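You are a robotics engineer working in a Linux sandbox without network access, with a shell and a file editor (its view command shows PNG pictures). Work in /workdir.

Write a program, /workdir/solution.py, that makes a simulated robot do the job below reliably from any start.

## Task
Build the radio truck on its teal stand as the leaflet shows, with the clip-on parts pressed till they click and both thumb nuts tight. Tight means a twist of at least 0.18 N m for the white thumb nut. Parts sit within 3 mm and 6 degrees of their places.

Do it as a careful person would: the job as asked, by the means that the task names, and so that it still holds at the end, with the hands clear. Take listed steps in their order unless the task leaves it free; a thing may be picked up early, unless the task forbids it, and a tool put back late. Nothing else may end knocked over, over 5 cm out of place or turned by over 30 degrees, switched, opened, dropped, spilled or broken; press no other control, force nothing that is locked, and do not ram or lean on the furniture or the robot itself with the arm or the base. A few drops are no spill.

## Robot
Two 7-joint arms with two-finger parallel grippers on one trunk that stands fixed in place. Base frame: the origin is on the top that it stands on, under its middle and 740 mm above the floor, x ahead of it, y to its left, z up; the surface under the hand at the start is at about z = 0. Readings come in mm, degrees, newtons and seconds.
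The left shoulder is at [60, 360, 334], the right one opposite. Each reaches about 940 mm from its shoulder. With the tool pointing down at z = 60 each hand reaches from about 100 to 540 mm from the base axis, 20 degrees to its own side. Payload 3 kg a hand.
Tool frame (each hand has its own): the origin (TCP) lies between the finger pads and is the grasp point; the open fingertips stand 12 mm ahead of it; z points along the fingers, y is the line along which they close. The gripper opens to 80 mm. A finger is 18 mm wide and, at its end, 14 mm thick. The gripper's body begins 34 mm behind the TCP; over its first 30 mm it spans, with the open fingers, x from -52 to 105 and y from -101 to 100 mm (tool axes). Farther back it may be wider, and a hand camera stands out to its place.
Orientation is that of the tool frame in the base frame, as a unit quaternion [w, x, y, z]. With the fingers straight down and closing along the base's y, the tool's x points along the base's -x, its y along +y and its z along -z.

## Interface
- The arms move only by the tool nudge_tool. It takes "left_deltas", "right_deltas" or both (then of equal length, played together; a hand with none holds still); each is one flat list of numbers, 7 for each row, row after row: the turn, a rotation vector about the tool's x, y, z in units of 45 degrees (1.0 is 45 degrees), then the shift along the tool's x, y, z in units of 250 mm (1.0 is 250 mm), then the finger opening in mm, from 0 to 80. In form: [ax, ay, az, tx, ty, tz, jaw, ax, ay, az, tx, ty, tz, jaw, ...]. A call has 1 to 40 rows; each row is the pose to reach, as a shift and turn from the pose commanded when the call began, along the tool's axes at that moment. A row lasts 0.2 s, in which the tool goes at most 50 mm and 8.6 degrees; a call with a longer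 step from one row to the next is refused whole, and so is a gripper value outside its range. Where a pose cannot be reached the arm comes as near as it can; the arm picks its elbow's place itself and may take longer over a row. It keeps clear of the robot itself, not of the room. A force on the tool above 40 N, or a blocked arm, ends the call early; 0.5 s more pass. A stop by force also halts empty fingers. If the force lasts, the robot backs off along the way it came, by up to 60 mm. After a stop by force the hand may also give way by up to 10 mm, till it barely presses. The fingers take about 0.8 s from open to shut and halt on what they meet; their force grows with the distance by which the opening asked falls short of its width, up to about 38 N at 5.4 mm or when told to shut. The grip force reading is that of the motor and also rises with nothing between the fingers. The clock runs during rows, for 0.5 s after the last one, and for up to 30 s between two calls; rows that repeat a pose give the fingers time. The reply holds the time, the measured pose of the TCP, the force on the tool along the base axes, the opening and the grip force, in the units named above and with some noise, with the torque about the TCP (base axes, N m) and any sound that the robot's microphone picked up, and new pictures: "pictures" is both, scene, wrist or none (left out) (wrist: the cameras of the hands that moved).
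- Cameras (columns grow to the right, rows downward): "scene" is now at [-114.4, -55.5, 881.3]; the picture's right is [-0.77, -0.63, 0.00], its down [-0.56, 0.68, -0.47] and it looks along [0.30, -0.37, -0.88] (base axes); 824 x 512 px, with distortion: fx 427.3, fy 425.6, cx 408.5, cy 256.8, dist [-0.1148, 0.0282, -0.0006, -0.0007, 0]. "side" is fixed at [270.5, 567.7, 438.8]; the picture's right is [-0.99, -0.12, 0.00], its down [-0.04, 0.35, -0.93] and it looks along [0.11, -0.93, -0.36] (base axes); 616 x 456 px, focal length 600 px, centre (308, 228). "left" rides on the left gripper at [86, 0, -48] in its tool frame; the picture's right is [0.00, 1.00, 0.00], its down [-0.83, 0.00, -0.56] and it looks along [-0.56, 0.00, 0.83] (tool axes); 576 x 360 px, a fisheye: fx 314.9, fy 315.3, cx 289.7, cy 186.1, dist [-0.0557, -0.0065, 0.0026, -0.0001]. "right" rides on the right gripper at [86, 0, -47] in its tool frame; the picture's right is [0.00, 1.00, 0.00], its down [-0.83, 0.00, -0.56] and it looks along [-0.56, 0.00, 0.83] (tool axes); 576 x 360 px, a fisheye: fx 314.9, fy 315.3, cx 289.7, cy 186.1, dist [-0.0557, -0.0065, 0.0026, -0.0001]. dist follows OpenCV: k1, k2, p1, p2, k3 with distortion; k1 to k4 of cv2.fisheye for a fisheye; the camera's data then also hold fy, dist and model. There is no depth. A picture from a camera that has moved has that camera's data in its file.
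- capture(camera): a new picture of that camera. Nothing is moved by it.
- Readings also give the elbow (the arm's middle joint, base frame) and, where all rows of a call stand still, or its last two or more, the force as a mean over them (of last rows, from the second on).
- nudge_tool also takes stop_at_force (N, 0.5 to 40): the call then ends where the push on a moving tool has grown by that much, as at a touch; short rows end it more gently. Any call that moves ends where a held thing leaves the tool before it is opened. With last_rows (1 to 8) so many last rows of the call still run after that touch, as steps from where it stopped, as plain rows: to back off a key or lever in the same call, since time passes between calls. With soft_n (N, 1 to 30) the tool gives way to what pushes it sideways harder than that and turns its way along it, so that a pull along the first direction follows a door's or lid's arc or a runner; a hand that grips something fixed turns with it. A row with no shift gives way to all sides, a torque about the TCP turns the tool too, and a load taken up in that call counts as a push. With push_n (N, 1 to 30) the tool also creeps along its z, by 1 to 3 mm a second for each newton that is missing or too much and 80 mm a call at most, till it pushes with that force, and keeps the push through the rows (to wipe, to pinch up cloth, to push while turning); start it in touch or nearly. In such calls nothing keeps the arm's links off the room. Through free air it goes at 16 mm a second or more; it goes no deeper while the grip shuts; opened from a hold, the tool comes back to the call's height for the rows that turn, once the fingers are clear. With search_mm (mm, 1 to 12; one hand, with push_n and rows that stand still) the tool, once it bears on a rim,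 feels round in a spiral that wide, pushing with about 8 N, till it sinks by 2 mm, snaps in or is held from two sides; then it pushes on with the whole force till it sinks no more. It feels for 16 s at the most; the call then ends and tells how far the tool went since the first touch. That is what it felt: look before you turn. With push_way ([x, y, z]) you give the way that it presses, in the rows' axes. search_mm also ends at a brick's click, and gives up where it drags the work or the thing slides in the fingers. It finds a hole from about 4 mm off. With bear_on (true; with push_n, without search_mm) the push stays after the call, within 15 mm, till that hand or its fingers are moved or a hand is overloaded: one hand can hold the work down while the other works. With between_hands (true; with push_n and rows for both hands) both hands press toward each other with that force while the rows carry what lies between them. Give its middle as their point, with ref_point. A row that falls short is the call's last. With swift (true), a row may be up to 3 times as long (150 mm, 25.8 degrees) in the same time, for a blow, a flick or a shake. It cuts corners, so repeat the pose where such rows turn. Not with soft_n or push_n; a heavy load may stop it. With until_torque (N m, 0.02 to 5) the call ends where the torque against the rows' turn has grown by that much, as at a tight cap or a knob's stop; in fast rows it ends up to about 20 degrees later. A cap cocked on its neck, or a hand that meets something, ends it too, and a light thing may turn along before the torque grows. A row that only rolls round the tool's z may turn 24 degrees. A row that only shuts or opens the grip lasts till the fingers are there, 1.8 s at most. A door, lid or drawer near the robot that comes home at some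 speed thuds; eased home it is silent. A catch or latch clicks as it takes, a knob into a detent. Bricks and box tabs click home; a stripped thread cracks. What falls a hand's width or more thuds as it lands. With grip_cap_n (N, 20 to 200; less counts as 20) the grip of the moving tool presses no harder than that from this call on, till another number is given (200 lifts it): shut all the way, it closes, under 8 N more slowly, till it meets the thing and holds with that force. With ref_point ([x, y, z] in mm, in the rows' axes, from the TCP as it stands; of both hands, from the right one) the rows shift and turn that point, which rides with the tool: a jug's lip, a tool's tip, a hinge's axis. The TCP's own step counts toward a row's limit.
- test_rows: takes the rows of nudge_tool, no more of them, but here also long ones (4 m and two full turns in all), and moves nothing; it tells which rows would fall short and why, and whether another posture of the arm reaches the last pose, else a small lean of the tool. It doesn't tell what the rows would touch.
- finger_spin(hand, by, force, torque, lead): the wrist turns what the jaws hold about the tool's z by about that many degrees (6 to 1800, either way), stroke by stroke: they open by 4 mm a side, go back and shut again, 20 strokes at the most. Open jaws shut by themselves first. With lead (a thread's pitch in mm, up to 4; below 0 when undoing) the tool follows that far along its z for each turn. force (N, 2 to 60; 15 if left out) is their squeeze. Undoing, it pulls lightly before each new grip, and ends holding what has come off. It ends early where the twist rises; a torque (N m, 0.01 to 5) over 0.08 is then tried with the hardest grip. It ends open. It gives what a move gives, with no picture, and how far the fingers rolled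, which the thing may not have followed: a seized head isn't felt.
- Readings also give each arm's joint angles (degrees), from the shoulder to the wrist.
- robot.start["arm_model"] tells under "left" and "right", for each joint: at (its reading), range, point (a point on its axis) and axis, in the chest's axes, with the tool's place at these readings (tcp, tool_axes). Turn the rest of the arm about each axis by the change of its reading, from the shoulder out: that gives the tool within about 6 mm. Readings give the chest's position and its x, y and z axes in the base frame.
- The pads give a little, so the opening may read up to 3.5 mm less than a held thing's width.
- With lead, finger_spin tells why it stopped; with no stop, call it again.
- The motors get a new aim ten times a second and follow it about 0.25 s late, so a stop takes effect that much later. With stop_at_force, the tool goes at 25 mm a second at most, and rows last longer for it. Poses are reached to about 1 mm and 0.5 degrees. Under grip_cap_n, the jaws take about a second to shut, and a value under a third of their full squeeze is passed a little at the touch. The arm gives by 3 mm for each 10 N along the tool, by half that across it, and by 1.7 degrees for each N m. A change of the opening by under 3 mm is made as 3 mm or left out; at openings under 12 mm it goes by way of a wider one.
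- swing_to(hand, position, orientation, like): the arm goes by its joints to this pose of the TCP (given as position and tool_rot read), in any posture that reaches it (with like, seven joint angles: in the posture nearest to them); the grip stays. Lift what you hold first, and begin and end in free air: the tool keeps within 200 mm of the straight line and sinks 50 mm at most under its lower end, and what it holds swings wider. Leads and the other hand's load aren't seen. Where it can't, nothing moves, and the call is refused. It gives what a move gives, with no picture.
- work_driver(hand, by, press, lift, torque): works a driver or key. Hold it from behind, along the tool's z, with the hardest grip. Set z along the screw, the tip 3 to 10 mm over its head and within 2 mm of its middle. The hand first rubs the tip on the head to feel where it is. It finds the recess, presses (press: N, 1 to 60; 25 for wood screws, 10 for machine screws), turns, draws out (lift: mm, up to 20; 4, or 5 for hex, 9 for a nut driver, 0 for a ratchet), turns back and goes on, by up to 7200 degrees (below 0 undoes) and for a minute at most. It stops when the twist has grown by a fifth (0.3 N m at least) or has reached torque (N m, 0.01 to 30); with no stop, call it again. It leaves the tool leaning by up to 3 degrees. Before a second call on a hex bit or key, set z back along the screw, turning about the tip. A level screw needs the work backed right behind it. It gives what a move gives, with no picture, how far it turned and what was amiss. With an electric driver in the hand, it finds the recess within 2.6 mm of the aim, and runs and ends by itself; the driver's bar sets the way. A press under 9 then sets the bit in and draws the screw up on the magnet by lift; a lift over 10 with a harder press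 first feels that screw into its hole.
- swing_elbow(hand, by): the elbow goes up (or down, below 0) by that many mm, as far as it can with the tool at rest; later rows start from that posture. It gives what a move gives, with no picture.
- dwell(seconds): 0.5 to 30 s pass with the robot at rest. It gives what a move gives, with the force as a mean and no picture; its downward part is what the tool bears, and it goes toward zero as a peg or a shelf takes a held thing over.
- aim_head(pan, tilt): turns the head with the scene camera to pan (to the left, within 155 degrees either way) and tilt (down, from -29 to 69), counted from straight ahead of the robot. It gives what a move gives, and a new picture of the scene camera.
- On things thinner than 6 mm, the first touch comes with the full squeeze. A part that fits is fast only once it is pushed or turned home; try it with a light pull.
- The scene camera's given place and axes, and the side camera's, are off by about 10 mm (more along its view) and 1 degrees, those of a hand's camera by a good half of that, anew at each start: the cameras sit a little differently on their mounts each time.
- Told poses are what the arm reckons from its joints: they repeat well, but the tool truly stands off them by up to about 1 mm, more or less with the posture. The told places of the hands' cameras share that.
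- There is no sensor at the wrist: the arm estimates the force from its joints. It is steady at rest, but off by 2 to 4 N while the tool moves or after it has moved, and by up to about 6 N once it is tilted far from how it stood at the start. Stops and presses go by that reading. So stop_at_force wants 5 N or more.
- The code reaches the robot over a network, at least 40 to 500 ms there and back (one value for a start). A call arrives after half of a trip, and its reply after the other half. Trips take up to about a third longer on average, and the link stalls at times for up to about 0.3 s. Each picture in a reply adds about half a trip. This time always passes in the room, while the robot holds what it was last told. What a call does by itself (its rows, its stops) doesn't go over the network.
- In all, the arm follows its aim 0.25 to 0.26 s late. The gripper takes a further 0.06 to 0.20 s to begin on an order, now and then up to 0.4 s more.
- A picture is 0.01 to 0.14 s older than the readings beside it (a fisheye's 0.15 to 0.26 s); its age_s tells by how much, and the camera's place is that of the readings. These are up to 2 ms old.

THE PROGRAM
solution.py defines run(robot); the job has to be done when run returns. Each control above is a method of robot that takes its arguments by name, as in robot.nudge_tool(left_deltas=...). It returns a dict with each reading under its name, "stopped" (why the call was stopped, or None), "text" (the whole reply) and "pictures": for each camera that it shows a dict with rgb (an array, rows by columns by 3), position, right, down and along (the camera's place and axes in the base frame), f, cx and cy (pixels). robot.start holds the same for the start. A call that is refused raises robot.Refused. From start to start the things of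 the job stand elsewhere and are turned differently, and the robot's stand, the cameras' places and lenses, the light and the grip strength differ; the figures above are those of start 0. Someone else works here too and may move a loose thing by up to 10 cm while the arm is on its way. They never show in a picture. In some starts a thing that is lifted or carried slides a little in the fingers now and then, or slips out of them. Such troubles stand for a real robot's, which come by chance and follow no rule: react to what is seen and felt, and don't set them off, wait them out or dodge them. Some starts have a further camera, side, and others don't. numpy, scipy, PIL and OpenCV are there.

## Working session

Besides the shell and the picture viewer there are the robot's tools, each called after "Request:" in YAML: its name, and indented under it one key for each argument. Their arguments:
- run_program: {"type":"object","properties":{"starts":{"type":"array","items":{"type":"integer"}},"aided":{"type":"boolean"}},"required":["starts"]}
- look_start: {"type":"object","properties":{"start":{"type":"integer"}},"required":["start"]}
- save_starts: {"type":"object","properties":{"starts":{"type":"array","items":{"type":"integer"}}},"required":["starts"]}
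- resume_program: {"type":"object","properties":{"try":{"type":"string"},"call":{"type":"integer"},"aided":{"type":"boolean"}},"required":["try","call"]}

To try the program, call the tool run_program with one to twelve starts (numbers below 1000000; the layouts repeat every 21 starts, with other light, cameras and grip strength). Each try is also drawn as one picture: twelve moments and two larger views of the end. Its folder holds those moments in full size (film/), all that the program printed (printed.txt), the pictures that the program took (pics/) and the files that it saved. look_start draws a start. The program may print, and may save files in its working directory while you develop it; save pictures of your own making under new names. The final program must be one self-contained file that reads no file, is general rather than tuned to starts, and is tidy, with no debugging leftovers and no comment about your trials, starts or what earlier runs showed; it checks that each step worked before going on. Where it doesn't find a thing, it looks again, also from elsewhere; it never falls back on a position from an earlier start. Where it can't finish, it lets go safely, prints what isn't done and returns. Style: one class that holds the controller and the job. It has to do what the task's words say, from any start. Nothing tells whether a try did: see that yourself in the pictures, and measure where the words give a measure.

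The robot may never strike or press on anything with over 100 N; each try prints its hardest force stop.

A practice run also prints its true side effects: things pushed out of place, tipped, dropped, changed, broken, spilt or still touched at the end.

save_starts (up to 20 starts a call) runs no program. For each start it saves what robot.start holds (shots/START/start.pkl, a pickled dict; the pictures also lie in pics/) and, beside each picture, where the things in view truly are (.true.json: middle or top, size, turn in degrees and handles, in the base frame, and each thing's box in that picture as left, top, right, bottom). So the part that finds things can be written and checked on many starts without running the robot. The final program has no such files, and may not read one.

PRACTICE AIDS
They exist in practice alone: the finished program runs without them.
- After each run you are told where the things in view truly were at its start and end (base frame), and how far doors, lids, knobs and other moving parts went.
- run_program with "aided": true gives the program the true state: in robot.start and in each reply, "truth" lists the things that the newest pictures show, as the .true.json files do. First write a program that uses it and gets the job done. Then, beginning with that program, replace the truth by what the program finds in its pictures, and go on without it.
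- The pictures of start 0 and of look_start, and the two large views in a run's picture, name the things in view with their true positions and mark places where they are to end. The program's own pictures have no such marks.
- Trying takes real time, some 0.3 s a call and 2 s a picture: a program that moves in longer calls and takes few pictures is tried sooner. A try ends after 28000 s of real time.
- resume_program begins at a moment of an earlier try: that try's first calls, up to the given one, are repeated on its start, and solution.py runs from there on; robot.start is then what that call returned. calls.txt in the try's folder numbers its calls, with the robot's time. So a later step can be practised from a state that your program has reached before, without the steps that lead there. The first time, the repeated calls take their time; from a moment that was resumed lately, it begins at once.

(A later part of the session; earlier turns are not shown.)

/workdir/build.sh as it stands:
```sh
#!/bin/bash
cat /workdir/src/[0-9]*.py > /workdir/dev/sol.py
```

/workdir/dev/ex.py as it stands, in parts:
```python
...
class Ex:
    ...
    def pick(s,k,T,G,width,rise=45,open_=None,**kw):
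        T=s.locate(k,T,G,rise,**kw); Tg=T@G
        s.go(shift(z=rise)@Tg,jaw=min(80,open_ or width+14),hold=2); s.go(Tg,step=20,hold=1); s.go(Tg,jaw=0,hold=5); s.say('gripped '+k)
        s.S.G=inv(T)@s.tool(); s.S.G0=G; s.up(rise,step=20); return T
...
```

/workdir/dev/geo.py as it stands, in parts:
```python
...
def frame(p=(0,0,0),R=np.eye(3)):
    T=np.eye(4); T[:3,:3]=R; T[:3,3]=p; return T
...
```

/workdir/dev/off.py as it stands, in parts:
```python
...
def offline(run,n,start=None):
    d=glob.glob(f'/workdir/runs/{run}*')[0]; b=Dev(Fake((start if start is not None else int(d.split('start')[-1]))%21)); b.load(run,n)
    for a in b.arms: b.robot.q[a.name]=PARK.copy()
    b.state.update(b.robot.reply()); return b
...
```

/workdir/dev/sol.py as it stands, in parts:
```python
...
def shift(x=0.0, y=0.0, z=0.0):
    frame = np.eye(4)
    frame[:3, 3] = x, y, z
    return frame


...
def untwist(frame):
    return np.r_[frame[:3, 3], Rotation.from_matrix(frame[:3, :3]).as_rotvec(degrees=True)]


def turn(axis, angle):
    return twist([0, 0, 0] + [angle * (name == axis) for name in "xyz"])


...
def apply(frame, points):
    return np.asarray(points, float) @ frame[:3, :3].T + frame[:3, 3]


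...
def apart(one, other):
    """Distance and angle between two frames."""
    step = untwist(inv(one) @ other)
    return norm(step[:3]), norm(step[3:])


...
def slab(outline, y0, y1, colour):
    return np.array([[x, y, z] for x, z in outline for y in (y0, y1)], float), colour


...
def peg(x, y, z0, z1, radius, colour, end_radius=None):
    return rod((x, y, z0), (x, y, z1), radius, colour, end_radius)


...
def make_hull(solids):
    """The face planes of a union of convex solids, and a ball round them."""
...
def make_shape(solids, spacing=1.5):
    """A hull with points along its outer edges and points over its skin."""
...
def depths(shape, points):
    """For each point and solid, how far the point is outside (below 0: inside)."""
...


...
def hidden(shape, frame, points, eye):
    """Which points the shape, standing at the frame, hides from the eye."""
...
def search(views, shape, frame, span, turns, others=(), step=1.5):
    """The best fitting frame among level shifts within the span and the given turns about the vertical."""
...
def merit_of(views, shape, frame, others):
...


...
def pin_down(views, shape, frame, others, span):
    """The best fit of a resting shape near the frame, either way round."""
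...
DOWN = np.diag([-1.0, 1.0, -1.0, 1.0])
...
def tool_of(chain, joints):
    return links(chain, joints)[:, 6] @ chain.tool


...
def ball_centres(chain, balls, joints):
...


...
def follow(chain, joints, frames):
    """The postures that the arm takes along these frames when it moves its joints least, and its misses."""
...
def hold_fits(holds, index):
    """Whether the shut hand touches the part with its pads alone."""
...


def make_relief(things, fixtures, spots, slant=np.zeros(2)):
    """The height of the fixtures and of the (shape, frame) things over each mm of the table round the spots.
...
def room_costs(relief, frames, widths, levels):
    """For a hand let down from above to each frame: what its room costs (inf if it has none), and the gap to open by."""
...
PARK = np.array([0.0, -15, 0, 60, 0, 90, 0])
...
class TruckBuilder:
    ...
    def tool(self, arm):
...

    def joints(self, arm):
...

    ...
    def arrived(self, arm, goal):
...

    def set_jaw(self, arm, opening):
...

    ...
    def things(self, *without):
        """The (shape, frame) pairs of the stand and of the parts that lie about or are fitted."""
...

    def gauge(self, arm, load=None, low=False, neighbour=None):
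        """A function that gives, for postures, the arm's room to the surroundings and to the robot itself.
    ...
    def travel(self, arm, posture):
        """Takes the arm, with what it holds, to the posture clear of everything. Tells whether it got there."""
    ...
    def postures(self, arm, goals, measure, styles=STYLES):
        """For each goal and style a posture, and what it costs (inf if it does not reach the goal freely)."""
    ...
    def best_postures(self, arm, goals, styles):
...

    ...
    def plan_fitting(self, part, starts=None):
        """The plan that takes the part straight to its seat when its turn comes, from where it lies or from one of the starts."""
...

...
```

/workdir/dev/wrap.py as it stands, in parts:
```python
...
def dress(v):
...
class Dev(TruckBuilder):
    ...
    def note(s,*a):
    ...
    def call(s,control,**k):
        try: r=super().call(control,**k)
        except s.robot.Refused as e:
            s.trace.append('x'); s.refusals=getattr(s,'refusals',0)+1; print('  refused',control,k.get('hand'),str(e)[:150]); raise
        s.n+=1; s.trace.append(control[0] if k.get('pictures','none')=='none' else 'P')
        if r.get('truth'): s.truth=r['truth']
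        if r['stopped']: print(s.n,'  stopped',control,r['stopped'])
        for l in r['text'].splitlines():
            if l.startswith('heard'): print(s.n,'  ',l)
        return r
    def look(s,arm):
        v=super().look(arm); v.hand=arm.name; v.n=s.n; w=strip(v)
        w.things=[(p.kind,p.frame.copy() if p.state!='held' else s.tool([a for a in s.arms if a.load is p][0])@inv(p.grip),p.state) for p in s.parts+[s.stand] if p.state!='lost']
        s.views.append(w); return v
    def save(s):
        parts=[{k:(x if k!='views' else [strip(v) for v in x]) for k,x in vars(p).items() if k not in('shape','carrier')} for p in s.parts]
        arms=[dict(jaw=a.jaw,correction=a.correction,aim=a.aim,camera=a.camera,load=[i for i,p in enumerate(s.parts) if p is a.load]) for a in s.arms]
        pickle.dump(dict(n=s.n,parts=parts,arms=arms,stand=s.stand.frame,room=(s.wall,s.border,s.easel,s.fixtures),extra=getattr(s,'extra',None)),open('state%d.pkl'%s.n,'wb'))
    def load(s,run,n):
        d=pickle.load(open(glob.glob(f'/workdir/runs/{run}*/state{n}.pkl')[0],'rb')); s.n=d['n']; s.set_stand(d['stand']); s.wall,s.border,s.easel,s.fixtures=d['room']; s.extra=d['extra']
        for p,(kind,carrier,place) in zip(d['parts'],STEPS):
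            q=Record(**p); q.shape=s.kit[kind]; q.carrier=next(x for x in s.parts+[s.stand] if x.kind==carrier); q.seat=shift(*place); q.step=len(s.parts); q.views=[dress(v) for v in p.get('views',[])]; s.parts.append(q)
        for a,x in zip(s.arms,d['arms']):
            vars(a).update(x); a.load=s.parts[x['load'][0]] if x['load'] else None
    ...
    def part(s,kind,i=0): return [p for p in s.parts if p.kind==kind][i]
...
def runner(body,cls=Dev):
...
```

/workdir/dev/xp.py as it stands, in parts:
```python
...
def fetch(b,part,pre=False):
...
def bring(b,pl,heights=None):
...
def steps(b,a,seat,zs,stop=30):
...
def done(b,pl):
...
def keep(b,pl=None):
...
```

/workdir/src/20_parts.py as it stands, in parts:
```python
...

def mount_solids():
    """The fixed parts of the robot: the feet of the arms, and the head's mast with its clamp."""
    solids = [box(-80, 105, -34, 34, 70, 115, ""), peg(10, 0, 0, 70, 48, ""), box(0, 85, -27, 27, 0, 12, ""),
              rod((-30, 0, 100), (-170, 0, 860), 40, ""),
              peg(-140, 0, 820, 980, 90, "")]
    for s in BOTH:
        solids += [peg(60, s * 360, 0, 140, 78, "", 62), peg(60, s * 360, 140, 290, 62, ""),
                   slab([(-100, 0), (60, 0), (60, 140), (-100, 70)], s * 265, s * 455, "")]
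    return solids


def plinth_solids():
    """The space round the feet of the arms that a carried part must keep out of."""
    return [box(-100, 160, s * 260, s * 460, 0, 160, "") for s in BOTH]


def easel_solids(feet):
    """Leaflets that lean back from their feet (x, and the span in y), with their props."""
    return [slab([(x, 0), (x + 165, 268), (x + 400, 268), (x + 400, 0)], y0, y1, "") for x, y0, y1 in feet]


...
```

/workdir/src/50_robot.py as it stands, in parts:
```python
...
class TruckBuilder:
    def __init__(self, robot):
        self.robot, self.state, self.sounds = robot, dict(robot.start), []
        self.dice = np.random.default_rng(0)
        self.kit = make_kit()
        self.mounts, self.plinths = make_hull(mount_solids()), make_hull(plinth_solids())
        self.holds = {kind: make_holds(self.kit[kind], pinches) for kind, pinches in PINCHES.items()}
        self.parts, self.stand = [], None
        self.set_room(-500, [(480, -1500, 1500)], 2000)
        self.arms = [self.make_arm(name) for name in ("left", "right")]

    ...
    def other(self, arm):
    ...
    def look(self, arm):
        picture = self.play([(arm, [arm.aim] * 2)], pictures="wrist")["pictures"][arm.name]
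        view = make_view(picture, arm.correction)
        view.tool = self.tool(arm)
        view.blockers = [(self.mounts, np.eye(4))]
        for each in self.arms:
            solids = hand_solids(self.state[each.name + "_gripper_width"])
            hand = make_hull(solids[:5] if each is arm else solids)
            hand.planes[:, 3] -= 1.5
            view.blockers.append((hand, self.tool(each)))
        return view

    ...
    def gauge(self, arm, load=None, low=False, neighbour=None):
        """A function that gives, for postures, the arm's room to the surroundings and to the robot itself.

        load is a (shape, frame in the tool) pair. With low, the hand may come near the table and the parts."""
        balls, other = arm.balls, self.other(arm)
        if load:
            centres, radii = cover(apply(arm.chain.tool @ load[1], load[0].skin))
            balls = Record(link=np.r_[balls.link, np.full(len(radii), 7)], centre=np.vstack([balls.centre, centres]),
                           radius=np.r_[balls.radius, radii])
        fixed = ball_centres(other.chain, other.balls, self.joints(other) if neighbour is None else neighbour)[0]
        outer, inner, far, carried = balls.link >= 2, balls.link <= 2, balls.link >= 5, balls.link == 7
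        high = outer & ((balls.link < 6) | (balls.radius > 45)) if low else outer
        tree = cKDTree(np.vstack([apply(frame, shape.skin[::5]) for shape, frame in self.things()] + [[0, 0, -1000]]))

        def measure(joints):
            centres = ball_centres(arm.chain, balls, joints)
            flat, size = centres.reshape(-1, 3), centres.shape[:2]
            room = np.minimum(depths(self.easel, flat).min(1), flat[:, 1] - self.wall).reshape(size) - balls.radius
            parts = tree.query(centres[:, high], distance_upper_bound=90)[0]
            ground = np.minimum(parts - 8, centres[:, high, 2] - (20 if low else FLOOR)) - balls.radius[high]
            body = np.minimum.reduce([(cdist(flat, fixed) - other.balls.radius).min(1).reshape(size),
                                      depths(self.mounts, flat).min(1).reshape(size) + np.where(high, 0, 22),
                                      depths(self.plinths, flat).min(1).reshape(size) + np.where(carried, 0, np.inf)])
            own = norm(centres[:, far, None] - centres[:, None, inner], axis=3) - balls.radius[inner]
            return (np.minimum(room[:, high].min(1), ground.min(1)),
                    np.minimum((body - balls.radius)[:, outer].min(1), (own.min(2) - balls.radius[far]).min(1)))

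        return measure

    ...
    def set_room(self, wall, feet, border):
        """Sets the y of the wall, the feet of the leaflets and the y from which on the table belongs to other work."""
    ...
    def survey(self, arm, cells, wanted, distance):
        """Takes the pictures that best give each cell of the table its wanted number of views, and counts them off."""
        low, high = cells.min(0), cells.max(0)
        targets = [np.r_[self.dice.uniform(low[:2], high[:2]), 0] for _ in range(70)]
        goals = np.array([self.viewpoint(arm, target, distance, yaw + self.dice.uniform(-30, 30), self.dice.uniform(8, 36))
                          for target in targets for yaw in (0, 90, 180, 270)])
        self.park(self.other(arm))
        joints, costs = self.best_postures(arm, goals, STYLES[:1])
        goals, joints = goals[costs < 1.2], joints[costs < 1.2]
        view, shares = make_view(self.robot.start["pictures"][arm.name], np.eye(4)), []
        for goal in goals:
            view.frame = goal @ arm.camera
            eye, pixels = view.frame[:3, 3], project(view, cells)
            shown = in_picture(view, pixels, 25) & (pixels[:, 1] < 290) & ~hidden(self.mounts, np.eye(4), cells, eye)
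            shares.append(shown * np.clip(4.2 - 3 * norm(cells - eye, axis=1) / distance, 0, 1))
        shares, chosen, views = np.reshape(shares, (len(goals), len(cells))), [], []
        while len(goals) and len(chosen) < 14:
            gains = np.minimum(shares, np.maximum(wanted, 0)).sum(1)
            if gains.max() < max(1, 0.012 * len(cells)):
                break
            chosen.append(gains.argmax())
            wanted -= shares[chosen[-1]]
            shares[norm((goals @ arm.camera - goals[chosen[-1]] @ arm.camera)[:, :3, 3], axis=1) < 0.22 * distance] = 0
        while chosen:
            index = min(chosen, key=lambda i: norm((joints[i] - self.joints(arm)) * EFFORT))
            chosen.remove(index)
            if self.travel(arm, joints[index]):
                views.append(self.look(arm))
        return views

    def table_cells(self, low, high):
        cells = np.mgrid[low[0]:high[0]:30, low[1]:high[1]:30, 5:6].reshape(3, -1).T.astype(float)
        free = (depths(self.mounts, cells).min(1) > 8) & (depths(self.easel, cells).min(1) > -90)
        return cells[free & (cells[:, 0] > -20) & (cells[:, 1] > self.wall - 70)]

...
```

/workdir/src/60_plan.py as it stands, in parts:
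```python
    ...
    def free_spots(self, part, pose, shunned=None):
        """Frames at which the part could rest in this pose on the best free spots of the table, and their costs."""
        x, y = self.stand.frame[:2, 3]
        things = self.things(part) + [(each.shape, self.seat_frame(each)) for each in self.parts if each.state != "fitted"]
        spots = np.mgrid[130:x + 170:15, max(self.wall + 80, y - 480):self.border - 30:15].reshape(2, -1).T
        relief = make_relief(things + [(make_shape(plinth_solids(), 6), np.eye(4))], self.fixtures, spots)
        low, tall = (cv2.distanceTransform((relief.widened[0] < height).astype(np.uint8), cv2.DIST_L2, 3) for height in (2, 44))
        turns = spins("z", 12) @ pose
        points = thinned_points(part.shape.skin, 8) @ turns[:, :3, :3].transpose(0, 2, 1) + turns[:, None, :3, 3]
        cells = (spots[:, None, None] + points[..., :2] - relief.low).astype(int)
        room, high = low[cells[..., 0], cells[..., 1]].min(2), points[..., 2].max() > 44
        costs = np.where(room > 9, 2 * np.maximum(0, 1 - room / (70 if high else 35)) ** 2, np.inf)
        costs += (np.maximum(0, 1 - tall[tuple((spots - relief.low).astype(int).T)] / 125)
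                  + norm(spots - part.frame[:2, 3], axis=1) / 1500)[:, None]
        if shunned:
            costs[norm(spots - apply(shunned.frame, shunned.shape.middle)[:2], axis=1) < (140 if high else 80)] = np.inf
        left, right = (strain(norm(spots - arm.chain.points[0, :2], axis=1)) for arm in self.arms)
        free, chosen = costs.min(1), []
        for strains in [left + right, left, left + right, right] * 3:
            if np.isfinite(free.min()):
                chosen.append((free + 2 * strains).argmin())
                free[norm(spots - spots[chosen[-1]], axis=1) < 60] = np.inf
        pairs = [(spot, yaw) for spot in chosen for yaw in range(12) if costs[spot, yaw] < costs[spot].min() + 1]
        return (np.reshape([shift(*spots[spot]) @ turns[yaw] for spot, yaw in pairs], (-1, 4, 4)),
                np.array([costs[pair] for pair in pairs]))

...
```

Request:
resume_program:
  try: "027_start1"
  call: 256

```text
start 1: the program ran to its end; ended at 644 s after 57 calls; force stops 0; side effects: none; picture: runs/028_start1/film.png
truly, at the start (base frame, mm): truck chassis middle [195.0, -251.0, 33.0], turned 110.0 degrees; truck battery middle [469.0, 296.0, 9.0], turned -65.0 degrees; plain axle middle [124.0, 156.0, 27.0], turned -150.0 degrees; geared axle middle [359.0, 279.0, 27.0], turned -130.0 degrees; truck body middle [342.0, -358.0, 18.0], turned 83.0 degrees; spare wheel middle [403.0, 153.0, 9.0], turned -148.0 degrees; truck motor middle [425.0, 62.0, 10.0], turned 23.0 degrees; radio receiver middle [214.0, 17.0, 8.0], turned 114.0 degrees; truck bumper middle [328.0, -166.0, 7.0], turned -1.0 degrees; bull bar middle [434.0, -66.0, 13.0], turned -112.0 degrees; white thumb nut middle [402.0, -2.0, 7.0],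 turned 54.0 degrees; white thumb nut middle [182.0, -33.0, 7.0], turned -31.0 degrees; truck seat middle [243.0, -70.0, 17.0], turned -95.0 degrees; roll bar middle [219.0, 302.0, 6.0], turned 157.0 degrees; truck aerial middle [469.0, 158.0, 46.0], turned -107.0 degrees; exhaust stack middle [295.0, 126.0, 7.0], turned 124.0 degrees
truly, at the end (base frame, mm): truck chassis middle [195.0, -251.0, 33.0], turned 110.0 degrees; truck battery middle [469.0, 296.0, 9.0], turned -65.0 degrees; plain axle middle [124.0, 156.0, 27.0], turned -150.0 degrees; geared axle middle [359.0, 279.0, 27.0], turned -130.0 degrees; truck body middle [342.0, -358.0, 18.0], turned 83.0 degrees; spare wheel middle [234.0, 202.0, 9.0], turned 91.0 degrees; truck motor middle [425.0, 62.0, 10.0], turned 23.0 degrees; radio receiver middle [461.0, -23.0, 8.0], turned -180.0 degrees; truck bumper middle [385.0, -202.0, 7.0], turned -120.0 degrees; bull bar middle [399.0, 173.0, 20.0], turned 120.0 degrees; white thumb nut middle [458.0, -97.0, 7.0], turned 43.0 degrees; white thumb nut middle [182.0, -33.0, 7.0], turned -31.0 degrees; truck seat middle [432.0, -173.0, 17.0], turned 150.0 degrees; roll bar middle [219.0, 302.0, 6.0], turned 157.0 degrees; truck aerial middle [469.0, 158.0, 46.0], turned -107.0 degrees; exhaust stack middle [401.0, -427.0, 7.0], turned 0.0 degrees
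== chassis left 1.4 [32.  0. 14.  0.  0.  0.] 8.0 4.0 tilt 0
== chassis left 1.4 [21.  0. 16.  0.  8.  0.] 8.0 4.0 tilt 8
== chassis left 1.4 [21.  0. 16.  0.  8.  0.] 8.0 4.0 tilt 8
== chassis left 1.4 [21.  0. 16.  0.  8.  0.] 8.0 4.0 tilt 8
Traceback (most recent call last):
  File "/workdir/dev/wrap.py", line 52, in run
    try: body(b)
         ~~~~^^^
  File "solution.py", line 7, in body
    pl=fetch(b,p,True); seat=bring(b,pl); keep(b,pl)
                             ~~~~~^^^^^^
  File "/workdir/dev/xp.py", line 14, in bring
    a=pl.arm; e=ENTRIES.get(a.load.kind,4)
      ^^^^^^
AttributeError: 'NoneType' object has no attribute 'arm'

calls 313 41 s
```

```bash
cd /workdir; python3 - <<'E'
p='dev/wrap.py'; s=open(p).read()
s=s.replace("    def look(s,arm):\n","""    def arrived(s,arm,goal):
        ok=super().arrived(arm,goal)
        if not ok and not s.state['stopped']: s.note('  short',arm.name,untwist(s.tool(arm)@inv(shift(*goal[:3,3])))[:3],apart(s.tool(arm),goal)[1],s.joints(arm).round().astype(int).tolist(),[l[:170] for l in s.state['text'].splitlines() if 'short' in l or 'reach' in l][:1])
        return ok
    def look(s,arm):\n""")
s=s.replace("print(s.n,'  stopped',control,r['stopped'])","print(s.n,'  stopped',r['stopped'][:95].replace('stopped in row','row').replace('the force on the tool changed by as much as was asked','touch').split(';')[0])")
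open(p,'w').write(s)
E
cd dev; python3 show.py 028; sed -n 257,275p ../runs/028_start1/calls.txt | tr '\n' ';'; python3 - <<'E'
from off import *
b=offline('026',241); p=b.parts[0]
vs=pickle.load(open('../runs/028_start1/views.pkl','rb'))
for v in vs[3:6]:
    v=dress(v); print(v.n,v.tool[:3,3],merit_of([v],p.shape,p.frame,b.things(p)),untwist(inv(p.frame)@pin_down([v],p.shape,p.frame,b.things(p),6)))
E
```

```text
[259, 261, 263, 269, 275, 277, 279, 283, 289, 291, 293, 297, 303, 305, 307, 311]
257 539.5 s swing_to;258 541.0 s nudge_tool;259 542.2 s nudge_tool;260 543.3 s nudge_tool;261 544.4 s nudge_tool;262 545.5 s nudge_tool;263 546.7 s nudge_tool;264 548.0 s nudge_tool;265 552.8 s nudge_tool;266 554.9 s nudge_tool;267 555.9 s nudge_tool;268 556.8 s nudge_tool;269 558.2 s nudge_tool;270 560.0 s nudge_tool;271 561.0 s nudge_tool;272 566.7 s nudge_tool;273 568.8 s nudge_tool;274 570.3 s nudge_tool;275 571.4 s nudge_tool;269 [ 184.7 -222.   133.3] 0.6973187623037328 [-0.37  0.61  0.06  0.02  0.05 -0.11]
275 [326.4 -20.8 116.6] 1.1722664348825715 [-0.14  0.56  0.02 -0.    0.01 -0.2 ]
277 [326.8 -20.7  86.8] 1.160253364592326 [-0.37 -0.06  0.01  0.   -0.01  0.02]
```

```bash
cd /workdir; cat > solution.py <<'E'
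import sys; sys.path.insert(0,'/workdir/dev')
from xp import *
def body(b):
    b.load('026',241); b.n=269; b.part('bull bar').frame=shift(400,172)@turn('z',120)@shift(-4.4)
    for a in b.arms: a.aim=b.tool(a)
    p=b.parts[0]; a=b.arms[0]; a.jaw=68; print(b.joints(a),b.joints(b.arms[1]))
    G=p.frame@shift(32,0,14)@DOWN; print(untwist(inv(a.aim)@G))
    for T in (G,G@shift(0,0,-40),G@shift(-10,0,0),G@shift(-30,0,0),G@shift(0,10,0),G@shift(0,-10,0)):
        st=untwist(inv(a.aim)@T); r=b.robot.test_rows(left_deltas=[float(v) for k in range(1,11) for v in (*st[3:]*k/450,*st[:3]*k/2500,68)]); print(T[:3,3].round(),r['text'][:330])
run=runner(body)
E
```

```text
(no output)
```

Request:
resume_program:
  try: "028_start1"
  call: 269

```text
start 1: the program ran to its end; ended at 563 s after 6 calls; force stops 0; side effects: none; picture: runs/029_start1/film.png
truly, at the start (base frame, mm): truck chassis middle [195.0, -251.0, 33.0], turned 110.0 degrees; truck battery middle [469.0, 296.0, 9.0], turned -65.0 degrees; plain axle middle [124.0, 156.0, 27.0], turned -150.0 degrees; geared axle middle [359.0, 279.0, 27.0], turned -130.0 degrees; truck body middle [342.0, -358.0, 18.0], turned 83.0 degrees; spare wheel middle [403.0, 153.0, 9.0], turned -148.0 degrees; truck motor middle [425.0, 62.0, 10.0], turned 23.0 degrees; radio receiver middle [214.0, 17.0, 8.0], turned 114.0 degrees; truck bumper middle [328.0, -166.0, 7.0], turned -1.0 degrees; bull bar middle [434.0, -66.0, 13.0], turned -112.0 degrees; white thumb nut middle [402.0, -2.0, 7.0], turned 54.0 degrees; white thumb nut middle [182.0, -33.0, 7.0], turned -31.0 degrees; truck seat middle [243.0, -70.0, 17.0], turned -95.0 degrees; roll bar middle [219.0, 302.0, 6.0], turned 157.0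 degrees; truck aerial middle [469.0, 158.0, 46.0], turned -107.0 degrees; exhaust stack middle [295.0, 126.0, 7.0], turned 124.0 degrees
truly, at the end (base frame, mm): truck chassis middle [195.0, -251.0, 33.0], turned 110.0 degrees; truck battery middle [469.0, 296.0, 9.0], turned -65.0 degrees; plain axle middle [124.0, 156.0, 27.0], turned -150.0 degrees; geared axle middle [359.0, 279.0, 27.0], turned -130.0 degrees; truck body middle [342.0, -358.0, 18.0], turned 83.0 degrees; spare wheel middle [234.0, 202.0, 9.0], turned 91.0 degrees; truck motor middle [425.0, 62.0, 10.0], turned 23.0 degrees; radio receiver middle [461.0, -23.0, 8.0], turned -180.0 degrees; truck bumper middle [385.0, -202.0, 7.0], turned -120.0 degrees; bull bar middle [399.0, 173.0, 20.0], turned 120.0 degrees; white thumb nut middle [458.0, -97.0, 7.0], turned 43.0 degrees; white thumb nut middle [182.0, -33.0, 7.0], turned -31.0 degrees; truck seat middle [432.0, -173.0, 17.0], turned 150.0 degrees; roll bar middle [219.0, 302.0, 6.0], turned 157.0 degrees; truck aerial middle [469.0, 158.0, 46.0], turned -107.0 degrees; exhaust stack middle [401.0, -427.0, 7.0], turned 0.0 degrees
[  52.3   26.6   26.2  117.   -17.8   40.2 -160.2] [ -0.3 -14.8   0.1  59.7   0.3  90.2   0. ]
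[ -0.94   0.31 119.73   0.03  -0.12   0.1 ]
[ 184. -221.   14.] left hand would fall short: row 2, 3, 4, 5, 6, 7, 8, 9, 10 (row 2: the arm would meet the robot's body; short by 7.0 mm and 0.0 degrees; no clear posture reaches the last pose from here; it does with the tool turned by [-14.0, -5.0, 0.0] degrees about the base axes)
[ 184. -221.   54.] left hand would fall short: row 3, 4, 5, 6, 7, 8, 9, 10 (row 3: the arm would meet the robot's body; short by 8.0 mm and 0.0 degrees; no clear posture reaches the last pose from here; it does with the tool turned by [-14.0, -5.0, 0.0] degrees about the base axes)
[ 181. -212.   14.] left hand would fall short: row 2, 3, 4, 5, 6, 7, 8, 9, 10 (row 2: the arm would meet the robot's body; short by 6.0 mm and 0.0 degrees; no clear posture reaches the last pose from here; it does with the tool turned by [-6.0, -14.0, 0.0] degrees about the base axes)
[ 174. -193.   14.] left hand would fall short: row 3, 4, 5, 6, 7, 8, 9, 10 (row 3: the arm would meet the robot's body; short by 12.0 mm and 0.0 degrees; another posture of the arm reaches the last pose)
[ 175. -224.   14.] left hand would fall short: row 2, 3, 4, 5, 6, 7, 8, 9, 10 (row 2: the arm would meet the robot's body; short by 9.0 mm and 0.0 degrees; no clear posture reaches the last pose from here; it does with the tool turned by [-14.0, 6.0, 0.0] degrees about the base axes)
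[ 194. -218.   14.] left hand would fall short: row 2, 3, 4, 5, 6, 7, 8, 9, 10 (row 2: the arm would meet the robot's body; short by 7.0 mm and 0.0 degrees; no clear posture reaches the last pose from here; it does with the tool turned by [-14.0, -5.0, 0.0] degrees about the base axes)
calls 269 5 s
```

```bash
cd /workdir; sed -i 's/(cdist(flat, fixed) - other.balls.radius).min(1)/(cdist(flat, fixed) - other.balls.radius - 18).min(1)/' src/50_robot.py; ./build.sh; cat > solution.py <<'E'
import sys; sys.path.insert(0,'/workdir/dev')
from xp import *
def body(b):
    b.load('026',241); b.quiet=('place',); b.n=256; b.part('bull bar').frame=shift(399,173)@turn('z',120)@shift(-4.4)
    for a in b.arms: a.aim=b.tool(a)
    p=b.parts[0]; b.arms[0].jaw=65
    pl=fetch(b,p,True); seat=bring(b,pl); keep(b,pl)
    steps(b,pl.arm,seat,(6,4,2,0,-1.5,0.3),12); done(b,pl); keep(b)
run=runner(body)
E
cd dev; python3 - <<'E'
from off import *
b=offline('026',241); p=b.parts[0]; b.part('bull bar').frame=shift(400,172)
pl=b.plan_fitting(p); print(pl and (pl.arm.name,pl.cost,untwist(pl.hold@inv(DOWN)),pl.pick.posture))
E
```

```text
('left', np.float64(1.3655296000351695), array([21.32,  0.  , 16.41,  0.  ,  8.  ,  0.  ]), array([  78.53,   38.67,   -0.77,  117.98,   -2.32,   15.72, -170.03]))
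```

Request:
resume_program:
  try: "027_start1"
  call: 256

```text
start 1: the program ran to its end; ended at 651 s after 61 calls; force stops 0; side effects: none; picture: runs/030_start1/film.png
truly, at the start (base frame, mm): truck chassis middle [195.0, -251.0, 33.0], turned 110.0 degrees; truck battery middle [469.0, 296.0, 9.0], turned -65.0 degrees; plain axle middle [124.0, 156.0, 27.0], turned -150.0 degrees; geared axle middle [359.0, 279.0, 27.0], turned -130.0 degrees; truck body middle [342.0, -358.0, 18.0], turned 83.0 degrees; spare wheel middle [403.0, 153.0, 9.0], turned -148.0 degrees; truck motor middle [425.0, 62.0, 10.0], turned 23.0 degrees; radio receiver middle [214.0, 17.0, 8.0], turned 114.0 degrees; truck bumper middle [328.0, -166.0, 7.0], turned -1.0 degrees; bull bar middle [434.0, -66.0, 13.0], turned -112.0 degrees; white thumb nut middle [402.0, -2.0, 7.0], turned 54.0 degrees; white thumb nut middle [182.0, -33.0, 7.0], turned -31.0 degrees; truck seat middle [243.0, -70.0, 17.0], turned -95.0 degrees; roll bar middle [219.0, 302.0, 6.0], turned 157.0 degrees; truck aerial middle [469.0, 158.0, 46.0], turned -107.0 degrees; exhaust stack middle [295.0, 126.0, 7.0], turned 124.0 degrees
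truly, at the end (base frame, mm): truck chassis middle [195.0, -251.0, 33.0], turned 110.0 degrees; truck battery middle [469.0, 296.0, 9.0], turned -65.0 degrees; plain axle middle [124.0, 156.0, 27.0], turned -150.0 degrees; geared axle middle [359.0, 279.0, 27.0], turned -130.0 degrees; truck body middle [342.0, -358.0, 18.0], turned 83.0 degrees; spare wheel middle [234.0, 202.0, 9.0], turned 91.0 degrees; truck motor middle [425.0, 62.0, 10.0], turned 23.0 degrees; radio receiver middle [461.0, -23.0, 8.0], turned -180.0 degrees; truck bumper middle [385.0, -202.0, 7.0], turned -120.0 degrees; bull bar middle [399.0, 173.0, 20.0], turned 120.0 degrees; white thumb nut middle [458.0, -97.0, 7.0], turned 43.0 degrees; white thumb nut middle [182.0, -33.0, 7.0], turned -31.0 degrees; truck seat middle [432.0, -173.0, 17.0], turned 150.0 degrees; roll bar middle [219.0, 302.0, 6.0], turned 157.0 degrees; truck aerial middle [469.0, 158.0, 46.0], turned -107.0 degrees; exhaust stack middle [401.0, -427.0, 7.0], turned 0.0 degrees
== chassis left 1.4 [21.  0. 16.  0.  8.  0.] 8.0 4.0 tilt 8
270   short left [-95.7 -128.2 146.1] 0.08 [51 28 26 120 -27 29 -153] [left hand out of reach, approached as far as the arm can: row 1 (row 1: the arm would meet the robot's body; short by 8.0 mm and 0.0 degrees)]
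== chassis left 1.4 [21.  0. 16.  0.  8.  0.] 8.0 4.0 tilt 8
286   short left [-95.4 -128.8 146.0] 0.30 [52 28 25 120 -26 29 -154] [left hand out of reach, approached as far as the arm can: row 1 (row 1: the arm would meet the robot's body; short by 8.0 mm and 0.0 degrees)]
== chassis left 1.4 [21.  0. 16.  0.  8.  0.] 8.0 4.0 tilt 8
302   short left [-95.7 -128.6 147.9] 0.29 [53 28 24 120 -24 28 -155] [left hand out of reach, approached as far as the arm can: row 1 (row 1: the arm would meet the robot's body; short by 8.0 mm and 0.0 degrees)]
== chassis left 1.4 [21.  0. 16.  0.  8.  0.] 8.0 4.0 tilt 8
316   short left [-95.8 -126.8 147.9] 0.31 [54 27 23 120 -23 28 -156] [left hand out of reach, approached as far as the arm can: row 1 (row 1: the arm would meet the robot's body; short by 22.0 mm and 0.0 degrees)]
Traceback (most recent call last):
  File "/workdir/dev/wrap.py", line 56, in run
    try: body(b)
         ~~~~^^^
  File "solution.py", line 7, in body
    pl=fetch(b,p,True); seat=bring(b,pl); keep(b,pl)
                             ~~~~~^^^^^^
  File "/workdir/dev/xp.py", line 14, in bring
    a=pl.arm; e=ENTRIES.get(a.load.kind,4)
      ^^^^^^
AttributeError: 'NoneType' object has no attribute 'arm'

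calls 317 45 s
```

```bash
cd /workdir/dev; sed -i "s/untwist(s.tool(arm)@inv(shift(\*goal\[:3,3\])))\[:3\]/s.tool(arm)[:3,3],s.tool(arm)[:3,3]-goal[:3,3]/; s/\[l\[:170\] for l/[l[l.find('('):][:90] for l/" wrap.py; python3 - <<'E'
from off import *
b=offline('026',241); a,o=b.arms
print(a.chain.limits.T)
for q in ([51,28,26,120,-27,29,-153],[54,27,23,120,-23,28,-156],[52.3,26.6,26.2,117,-17.8,40.2,-160.2],[78.53,26,-0.77,118,-2.32,28,-170.03]):
    C=ball_centres(a.chain,a.balls,q)[0]; D=ball_centres(o.chain,o.balls,PARK)[0]
    d=cdist(C,D)-a.balls.radius[:,None]-o.balls.radius; i,j=np.unravel_index(d.argmin(),d.shape)
    m=depths(b.mounts,C).min(1)-a.balls.radius; m[a.balls.link<2]=999; k=m.argmin()
    print(tool_of(a.chain,q)[0][:3,3],'arm',d.min().round(),i,a.balls.link[i],C[i].round(),j,'mount',m.min().round(),k,C[k].round())
    print('   ',[(int(i),C[i].round().astype(int).tolist()) for i in range(2,17)]) if q[0]==51 else 0
E
sed -n 262,272p ../runs/030_start1/calls.txt | tr '\n' ';'
```

```text
[[-164.  -99. -164.    6. -164.  -33. -209.]
 [ 164.   99.  164.  174.  164.  179.  119.]]
[ 190.8  -232.25  119.97] arm 33.0 16 5 [ 181. -208.  310.] 1 mount 21.0 31 [ 112. -250.  199.]
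    [(2, [88, 325, 418]), (3, [116, 291, 502]), (4, [153, 244, 613]), (5, [108, 154, 591]), (6, [225, 187, 566]), (7, [194, 100, 613]), (8, [193, 58, 556]), (9, [192, 20, 504]), (10, [162, -12, 453]), (11, [114, -31, 418]), (12, [111, -70, 364]), (13, [111, -110, 309]), (14, [175, -117, 313]), (15, [178, -201, 363]), (16, [181, -208, 310])]
[ 191.7  -236.07  125.26] arm 34.0 16 5 [ 183. -209.  315.] 1 mount 22.0 31 [ 113. -252.  205.]
[ 184.27 -222.52  133.92] arm 27.0 16 5 [ 184. -223.  326.] 1 mount 18.0 31 [ 109. -250.  214.]
[ 192.73 -246.97  127.17] arm 26.0 16 5 [ 182. -222.  317.] 1 mount 17.0 31 [ 113. -264.  206.]
262 547.7 s nudge_tool;263 548.8 s nudge_tool;264 550.1 s nudge_tool;265 554.9 s nudge_tool;266 557.1 s nudge_tool;267 558.0 s nudge_tool;268 559.0 s nudge_tool;269 560.4 s nudge_tool;270 562.4 s nudge_tool;271 563.3 s nudge_tool;272 569.3 s nudge_tool;
```

```bash
cd /workdir; ls runs/030_start1/film; python3 -c "
import cv2,glob
f=sorted(glob.glob('runs/030_start1/film/*'))
print(f[-4:])
im=cv2.imread([x for x in f if 'png' in x or 'jpg' in x][-3]); print(im.shape); cv2.imwrite('m1.png',im)"
```

```text
00_533s.png
01_533s.png
02_562s.png
03_562s.png
04_562s.png
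05_592s.png
06_592s.png
07_629s.png
08_629s.png
09_629s.png
10_651s.png
11_651s.png
['runs/030_start1/film/08_629s.png', 'runs/030_start1/film/09_629s.png', 'runs/030_start1/film/10_651s.png', 'runs/030_start1/film/11_651s.png']
(400, 640, 3)
```

```bash
cd /workdir; cat > solution.py <<'E'
import sys; sys.path.insert(0,'/workdir/dev')
from xp import *
import re
def body(b):
    b.load('026',241); b.n=256
    for a in b.arms: a.aim=b.tool(a)
    a=b.arms[0]; a.jaw=0
    G=shift(280,-100,220)@turn('z',-70)@DOWN; J,c=b.best_postures(a,G[None],STYLES[:1]); b.travel(a,J[0]); b.set_jaw(a,0)
    def probe(T0,way,step=4):
        fr=[shift(z=max(0,200-T0[2,3]))@T0,T0]+[shift(*np.array(way)*step*k)@T0 for k in range(1,39)]
        st=[untwist(inv(a.aim)@T) for T in fr]
        t=b.robot.test_rows(left_deltas=[float(v) for s in st for v in (*s[3:]/45,*s[:3]/250,0)])['text']
        m=re.search(r'\(row (\d+): ([^;]*); short by ([\d.]+)',t)
        if not m: return None,'free'
        k=int(m.group(1)); return shift(*-np.array(way)*float(m.group(3)))@fr[k-1],m.group(2)[-12:]+('!' if k<3 else '')
    print('fingers from +y: tip y from axis')
    for x in (0,60,110,150):
        out=[]
        for z in (40,120,145,170,230):
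            T,w=probe(shift(x,-160,z)@turn('z',-90)@DOWN@turn('y',-50 if (turn('z',-90)@DOWN@turn('y',-50))[1,2]<0 else 50),(0,-1,0))
            out.append('%d:%s'%(z,w if T is None else '%.0f %s'%(apply(T,[0,0,12])[1]+360,w if 'body' not in w or '!' in w else '')))
        print(x-60,*out)
    print('palm end from +y (TCP z)')
    for x in (60,120,150,180):
        out=[]
        for z in (15,60,110,135):
            T,w=probe(shift(x,-100,z)@DOWN@turn('z',0),(0,-1,0))
            out.append('%d:%s'%(z,w if T is None else '%.0f %s'%(T[1,3]+360-101,w if 'body' not in w or '!' in w else '')))
        print(x-60,*out)
    print('fingers from front: tip x from axis')
    for y in (-250,-275,-300,-340):
        out=[]
        for z in (40,120,170):
            R=turn('z',-140)@DOWN; R=R@turn('y',-45 if (R@turn('y',-45))[0,2]<0 else 45)
            T,w=probe(shift(240,y,z)@R,(-1,0,0))
            out.append('%d:%s'%(z,w if T is None else '%.0f %s'%(apply(T,[0,0,12])[0]-60,w if 'body' not in w or '!' in w else '')))
        print(y+360,*out)
run=runner(body)
E
```

```text
(no output)
```

Request:
resume_program:
  try: "027_start1"
  call: 256

```text
start 1: the program ran to its end; ended at 553 s after 50 calls; force stops 0; side effects: none; picture: runs/031_start1/film.png
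truly, at the start (base frame, mm): truck chassis middle [195.0, -251.0, 33.0], turned 110.0 degrees; truck battery middle [469.0, 296.0, 9.0], turned -65.0 degrees; plain axle middle [124.0, 156.0, 27.0], turned -150.0 degrees; geared axle middle [359.0, 279.0, 27.0], turned -130.0 degrees; truck body middle [342.0, -358.0, 18.0], turned 83.0 degrees; spare wheel middle [403.0, 153.0, 9.0], turned -148.0 degrees; truck motor middle [425.0, 62.0, 10.0], turned 23.0 degrees; radio receiver middle [214.0, 17.0, 8.0], turned 114.0 degrees; truck bumper middle [328.0, -166.0, 7.0], turned -1.0 degrees; bull bar middle [434.0, -66.0, 13.0], turned -112.0 degrees; white thumb nut middle [402.0, -2.0, 7.0], turned 54.0 degrees; white thumb nut middle [182.0, -33.0, 7.0], turned -31.0 degrees; truck seat middle [243.0, -70.0, 17.0], turned -95.0 degrees; roll bar middle [219.0, 302.0, 6.0], turned 157.0 degrees; truck aerial middle [469.0, 158.0, 46.0], turned -107.0 degrees; exhaust stack middle [295.0, 126.0, 7.0], turned 124.0 degrees
truly, at the end (base frame, mm): truck chassis middle [195.0, -251.0, 33.0], turned 110.0 degrees; truck battery middle [469.0, 296.0, 9.0], turned -65.0 degrees; plain axle middle [124.0, 156.0, 27.0], turned -150.0 degrees; geared axle middle [359.0, 279.0, 27.0], turned -130.0 degrees; truck body middle [342.0, -358.0, 18.0], turned 83.0 degrees; spare wheel middle [234.0, 202.0, 9.0], turned 91.0 degrees; truck motor middle [425.0, 62.0, 10.0], turned 23.0 degrees; radio receiver middle [461.0, -23.0, 8.0], turned -180.0 degrees; truck bumper middle [385.0, -202.0, 7.0], turned -120.0 degrees; bull bar middle [399.0, 173.0, 20.0], turned 120.0 degrees; white thumb nut middle [458.0, -97.0, 7.0], turned 43.0 degrees; white thumb nut middle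 [182.0, -33.0, 7.0], turned -31.0 degrees; truck seat middle [432.0, -173.0, 17.0], turned 150.0 degrees; roll bar middle [219.0, 302.0, 6.0], turned 157.0 degrees; truck aerial middle [469.0, 158.0, 46.0], turned -107.0 degrees; exhaust stack middle [401.0, -427.0, 7.0], turned 0.0 degrees
fingers from +y: tip y from axis
-60 40:204 robot's body! 120:204 robot's body! 145:204 robot's body! 170:204 robot's body! 230:197 robot's body!
0 40:109  120:109  145:111 he other arm 170:75 he other arm 230:120 he other arm
50 40:104  120:104  145:104  170:64 he other arm 230:104 he other arm
90 40:77  120:77  145:77 he other arm 170:free 230:66 he other arm
palm end from +y (TCP z)
0 15:214 robot's body! 60:169 robot's body! 110:101  135:94 he other arm
60 15:93  60:93  110:89  135:77 he other arm
90 15:73  60:73  110:68  135:50 he other arm
120 15:14  60:14  110:free 135:free
fingers from front: tip x from axis
110 40:49  120:49  170:free
85 40:78  120:78  170:free
60 40:98  120:98  170:53 he other arm
20 40:114  120:114  170:81 he other arm
calls 258 24 s
```

```bash
cd /workdir; python3 - <<'E'
p='src/20_parts.py'; s=open(p).read()
i=s.index('def plinth_solids'); j=s.index('def easel_solids')
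s=s[:i]+s[j:]
s=s.replace('''def mount_solids():
    """The fixed parts of the robot: the feet of the arms, and the head's mast with its clamp."""''','''def mount_solids(foot=103):
    """The fixed parts of the robot: the feet of the arms, of this radius, and the head's mast with its clamp."""''')
s=s.replace("peg(60, s * 360, 0, 140, 78, \"\", 62)","peg(60, s * 360, 0, 155, foot, \"\")")
open(p,'w').write(s)
p='src/50_robot.py'; s=open(p).read()
s=s.replace("self.mounts, self.plinths = make_hull(mount_solids()), make_hull(plinth_solids())","self.mounts, self.screens = make_hull(mount_solids()), make_hull(mount_solids(70))")
s=s.replace("view.blockers = [(self.mounts, np.eye(4))]","view.blockers = [(self.screens, np.eye(4))]")
s=s.replace("""            body = np.minimum.reduce([(cdist(flat, fixed) - other.balls.radius - 18).min(1).reshape(size),
                                      depths(self.mounts, flat).min(1).reshape(size) + np.where(high, 0, 22),
                                      depths(self.plinths, flat).min(1).reshape(size) + np.where(carried, 0, np.inf)])""",
"""            body = np.minimum((cdist(flat, fixed) - other.balls.radius - 10).min(1).reshape(size),
                              depths(self.mounts, flat).min(1).reshape(size) + np.where(high, 0, 30))""")
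s=s.replace("outer, inner, far, carried = balls.link >= 2, balls.link <= 2, balls.link >= 5, balls.link == 7","outer, inner, far = balls.link >= 2, balls.link <= 2, balls.link >= 5")
s=s.replace("~hidden(self.mounts, np.eye(4), cells, eye)","~hidden(self.screens, np.eye(4), cells, eye)").replace("free = (depths(self.mounts, cells).min(1) > 8)","free = (depths(self.screens, cells).min(1) > 15)")
open(p,'w').write(s)
p='src/60_plan.py'; s=open(p).read()
s=s.replace("make_relief(things + [(make_shape(plinth_solids(), 6), np.eye(4))], self.fixtures, spots)","make_relief(things, self.fixtures, spots)")
open(p,'w').write(s)
p='dev/wrap.py'; s=open(p).read()
s=s.replace("room=(s.wall,s.border,s.easel,s.fixtures)","room=s.room").replace("s.wall,s.border,s.easel,s.fixtures=d['room'];","s.set_room(*(d['room'] if len(d['room'])==3 else (d['room'][0],[(c[:,0].min(),c[:,1].min(),c[:,1].max()) for c in d['room'][2].corners.reshape(-1,8,3)],d['room'][1])));")
s=s.replace("    def look(s,arm):\n","    def set_room(s,*a): s.room=a; super().set_room(*a)\n    def look(s,arm):\n")
open(p,'w').write(s)
E
./build.sh
cat > solution.py <<'E'
import sys; sys.path.insert(0,'/workdir/dev')
from xp import *
def body(b):
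    b.load('026',241); b.quiet=('place',); b.n=256; b.part('bull bar').frame=shift(399,173)@turn('z',120)@shift(-4.4)
    for a in b.arms: a.aim=b.tool(a)
    p=b.parts[0]; b.arms[0].jaw=65
    pl=fetch(b,p,True); seat=bring(b,pl); keep(b,pl)
    steps(b,pl.arm,seat,(6,4,2,0,-1.5,0.3),12); done(b,pl); keep(b)
run=runner(body)
E
cd dev; python3 - <<'E'
from off import *
b=offline('026',241); p=b.parts[0]; b.part('bull bar').frame=shift(400,172); print(b.room)
pl=b.plan_fitting(p); print(pl and (pl.arm.name,pl.cost,untwist(pl.hold@inv(DOWN)),pl.pick.posture))
E
```

```text
(np.float64(-537.264195440185), [(np.float64(507.0), np.float64(-166.26419544018495), np.float64(263.23580455981505)), (np.float64(514.5), np.float64(385.73580455981505), np.float64(1069.235804559815)), (np.float64(532.5), np.float64(423.23580455981505), np.float64(1069.235804559815)), (np.float64(549.0), np.float64(427.73580455981505), np.float64(1069.235804559815))], np.float64(365.235804559815))
None
```

```bash
cd /workdir/dev; python3 - <<'E'
from off import *
b=offline('026',241); p=b.parts[0]; b.part('bull bar').frame=shift(400,172)
h=b.holds['chassis']; A=make_relief(b.things(p),b.fixtures,np.array([[50,-400],[350,-100]]))
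t,g=room_costs(A,p.frame@h.frames,h.widths,TAKING)
ok=[i for i in np.argsort(t+h.costs) if np.isfinite(t[i]) and hold_fits(h,i)]
seen=set(); a=b.arms[0]; print(len(ok))
for i in ok:
    if h.bearings[i] in seen: continue
    seen.add(h.bearings[i]); F=(p.frame@h.frames[i])
    low,high=b.gauge(a,None,True,PARK),b.gauge(a,(p.shape,inv(h.frames[i])),False,PARK)
    J,c=b.postures(a,F[None],low); q=J[0,c[0].argmin()]
    line,miss=follow(a.chain,q,[shift(z=r)@F for r in range(15,250,15)])
    print(untwist(h.frames[i]@inv(DOWN)).round(),t[i].round(2),c.min().round(1),low(line)[1][:10].round(),high(line)[1][:10].round())
E
```

```text
0
```

```bash
cd /workdir; python3 - <<'E'
p='src/20_parts.py'; s=open(p).read()
s=s.replace("def mount_solids(foot=103):","def mount_solids(foot=89):").replace('peg(60, s * 360, 0, 155, foot, "")','peg(60, s * 360, 0, 155, foot, ""), peg(60, s * 360, 0, 35, foot + 14, "")')
s=s.replace('''peg(60, s * 360, 0, 35, foot + 14, ""), peg(60, s * 360, 140, 290, 62, ""),
                   slab(''','''peg(60, s * 360, 0, 35, foot + 14, ""),
                   peg(60, s * 360, 140, 290, 62, ""), slab(''')
open(p,'w').write(s)
E
sed -i 's/mount_solids(70)/mount_solids(66)/' src/50_robot.py; ./build.sh; cd dev; python3 - <<'E'
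from off import *
b=offline('026',241); p=b.parts[0]; b.part('bull bar').frame=shift(400,172)
pl=b.plan_fitting(p); print(pl and (pl.arm.name,pl.cost,untwist(pl.hold@inv(DOWN)),pl.pick.posture))
E
```

```text
('left', np.float64(2.325224435269916), array([ 49.32,  -0.  ,  16.41,  12.56,  -0.  , 179.56]), array([ 79.11,  35.93,  -1.  , 123.9 ,  -2.63,  12.55,  10.69]))
```

Request:
resume_program:
  try: "027_start1"
  call: 256

```text
start 1: the program ran to its end; ended at 604 s after 35 calls; force stops 0; side effects: none; picture: runs/032_start1/film.png
truly, at the start (base frame, mm): truck chassis middle [195.0, -251.0, 33.0], turned 110.0 degrees; truck battery middle [469.0, 296.0, 9.0], turned -65.0 degrees; plain axle middle [124.0, 156.0, 27.0], turned -150.0 degrees; geared axle middle [359.0, 279.0, 27.0], turned -130.0 degrees; truck body middle [342.0, -358.0, 18.0], turned 83.0 degrees; spare wheel middle [403.0, 153.0, 9.0], turned -148.0 degrees; truck motor middle [425.0, 62.0, 10.0], turned 23.0 degrees; radio receiver middle [214.0, 17.0, 8.0], turned 114.0 degrees; truck bumper middle [328.0, -166.0, 7.0], turned -1.0 degrees; bull bar middle [434.0, -66.0, 13.0], turned -112.0 degrees; white thumb nut middle [402.0, -2.0, 7.0], turned 54.0 degrees; white thumb nut middle [182.0, -33.0, 7.0], turned -31.0 degrees; truck seat middle [243.0, -70.0, 17.0], turned -95.0 degrees; roll bar middle [219.0, 302.0, 6.0], turned 157.0 degrees; truck aerial middle [469.0, 158.0, 46.0], turned -107.0 degrees; exhaust stack middle [295.0, 126.0, 7.0], turned 124.0 degrees
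truly, at the end (base frame, mm): truck chassis middle [325.0, 1.0, 67.0], turned -90.0 degrees; truck battery middle [469.0, 296.0, 9.0], turned -65.0 degrees; plain axle middle [124.0, 156.0, 27.0], turned -150.0 degrees; geared axle middle [359.0, 279.0, 27.0], turned -130.0 degrees; truck body middle [342.0, -358.0, 18.0], turned 83.0 degrees; spare wheel middle [234.0, 202.0, 9.0], turned 91.0 degrees; truck motor middle [425.0, 62.0, 10.0], turned 23.0 degrees; radio receiver middle [461.0, -23.0, 8.0], turned -180.0 degrees; truck bumper middle [385.0, -202.0, 7.0], turned -120.0 degrees; bull bar middle [399.0, 173.0, 20.0], turned 120.0 degrees; white thumb nut middle [458.0, -97.0, 7.0], turned 43.0 degrees; white thumb nut middle [182.0, -33.0, 7.0], turned -31.0 degrees; truck seat middle [432.0, -173.0, 17.0], turned 150.0 degrees; roll bar middle [219.0, 302.0, 6.0], turned 157.0 degrees; truck aerial middle [469.0, 158.0, 46.0], turned -107.0 degrees; exhaust stack middle [401.0, -427.0, 7.0], turned 0.0 degrees
== chassis left 2.3 [ 49.  -0.  16.  13.  -0. 180.] 8.0 4.0 tilt 8
271 shut 51.50 51.80 [-0.1 0.1 0.1 0.2 -0.1 0.1]
276 grip [0.6 0.1 -0.2 0.1 0.7 0.1] [0.14 139]
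276 carrier [0.5 -1.8 -0.5 0.0 0.1 0.0] [0.54 1138]
278 grip [0.0 0.0 -0.2 0.1 0.1 0.2] [0.14 138]
278 carrier [0.5 -1.8 -0.5 0.0 0.1 0.0] [0.54 1138]
280 grip [0.3 0.2 -0.2 -0.0 0.8 0.3] [0.17 135]
280 carrier [0.5 -1.8 -0.5 0.0 0.1 0.0] [0.54 1138]
281   over off [0.2 0.7 9.7 -0.0 0.2 -0.4] F [3.2 0.1 0.3] w 51.50
saved 281
282   z=6 off [0.4 0.7 6.9 0.0 -0.0 -0.5] F [5.4 0.6 -0.9] w 51.50
283   z=4 off [0.7 0.9 4.8 0.0 -0.0 -0.5] F [5.1 0.1 -0.9] w 51.50
284   z=2 off [0.6 0.7 4.0 0.1 0.2 -0.5] F [4.7 -2.1 1.1] w 51.50
285   z=0 off [0.6 0.6 2.3 0.1 0.4 -0.4] F [3.5 -3.2 3.4] w 51.50
286   z=-1.5 off [0.6 0.6 2.0 0.1 0.4 -0.4] F [3.4 -1.9 6.0] w 51.50
287   z=0.3 off [0.6 0.5 2.0 0.1 0.2 -0.4] F [3.9 -3.3 1.5] w 51.50
saved 291
calls 291 31 s
```

```bash
cd /workdir/dev; python3 show.py 032 263 280 291 -c 2 -z 1.2
```

```text
(no output)
```

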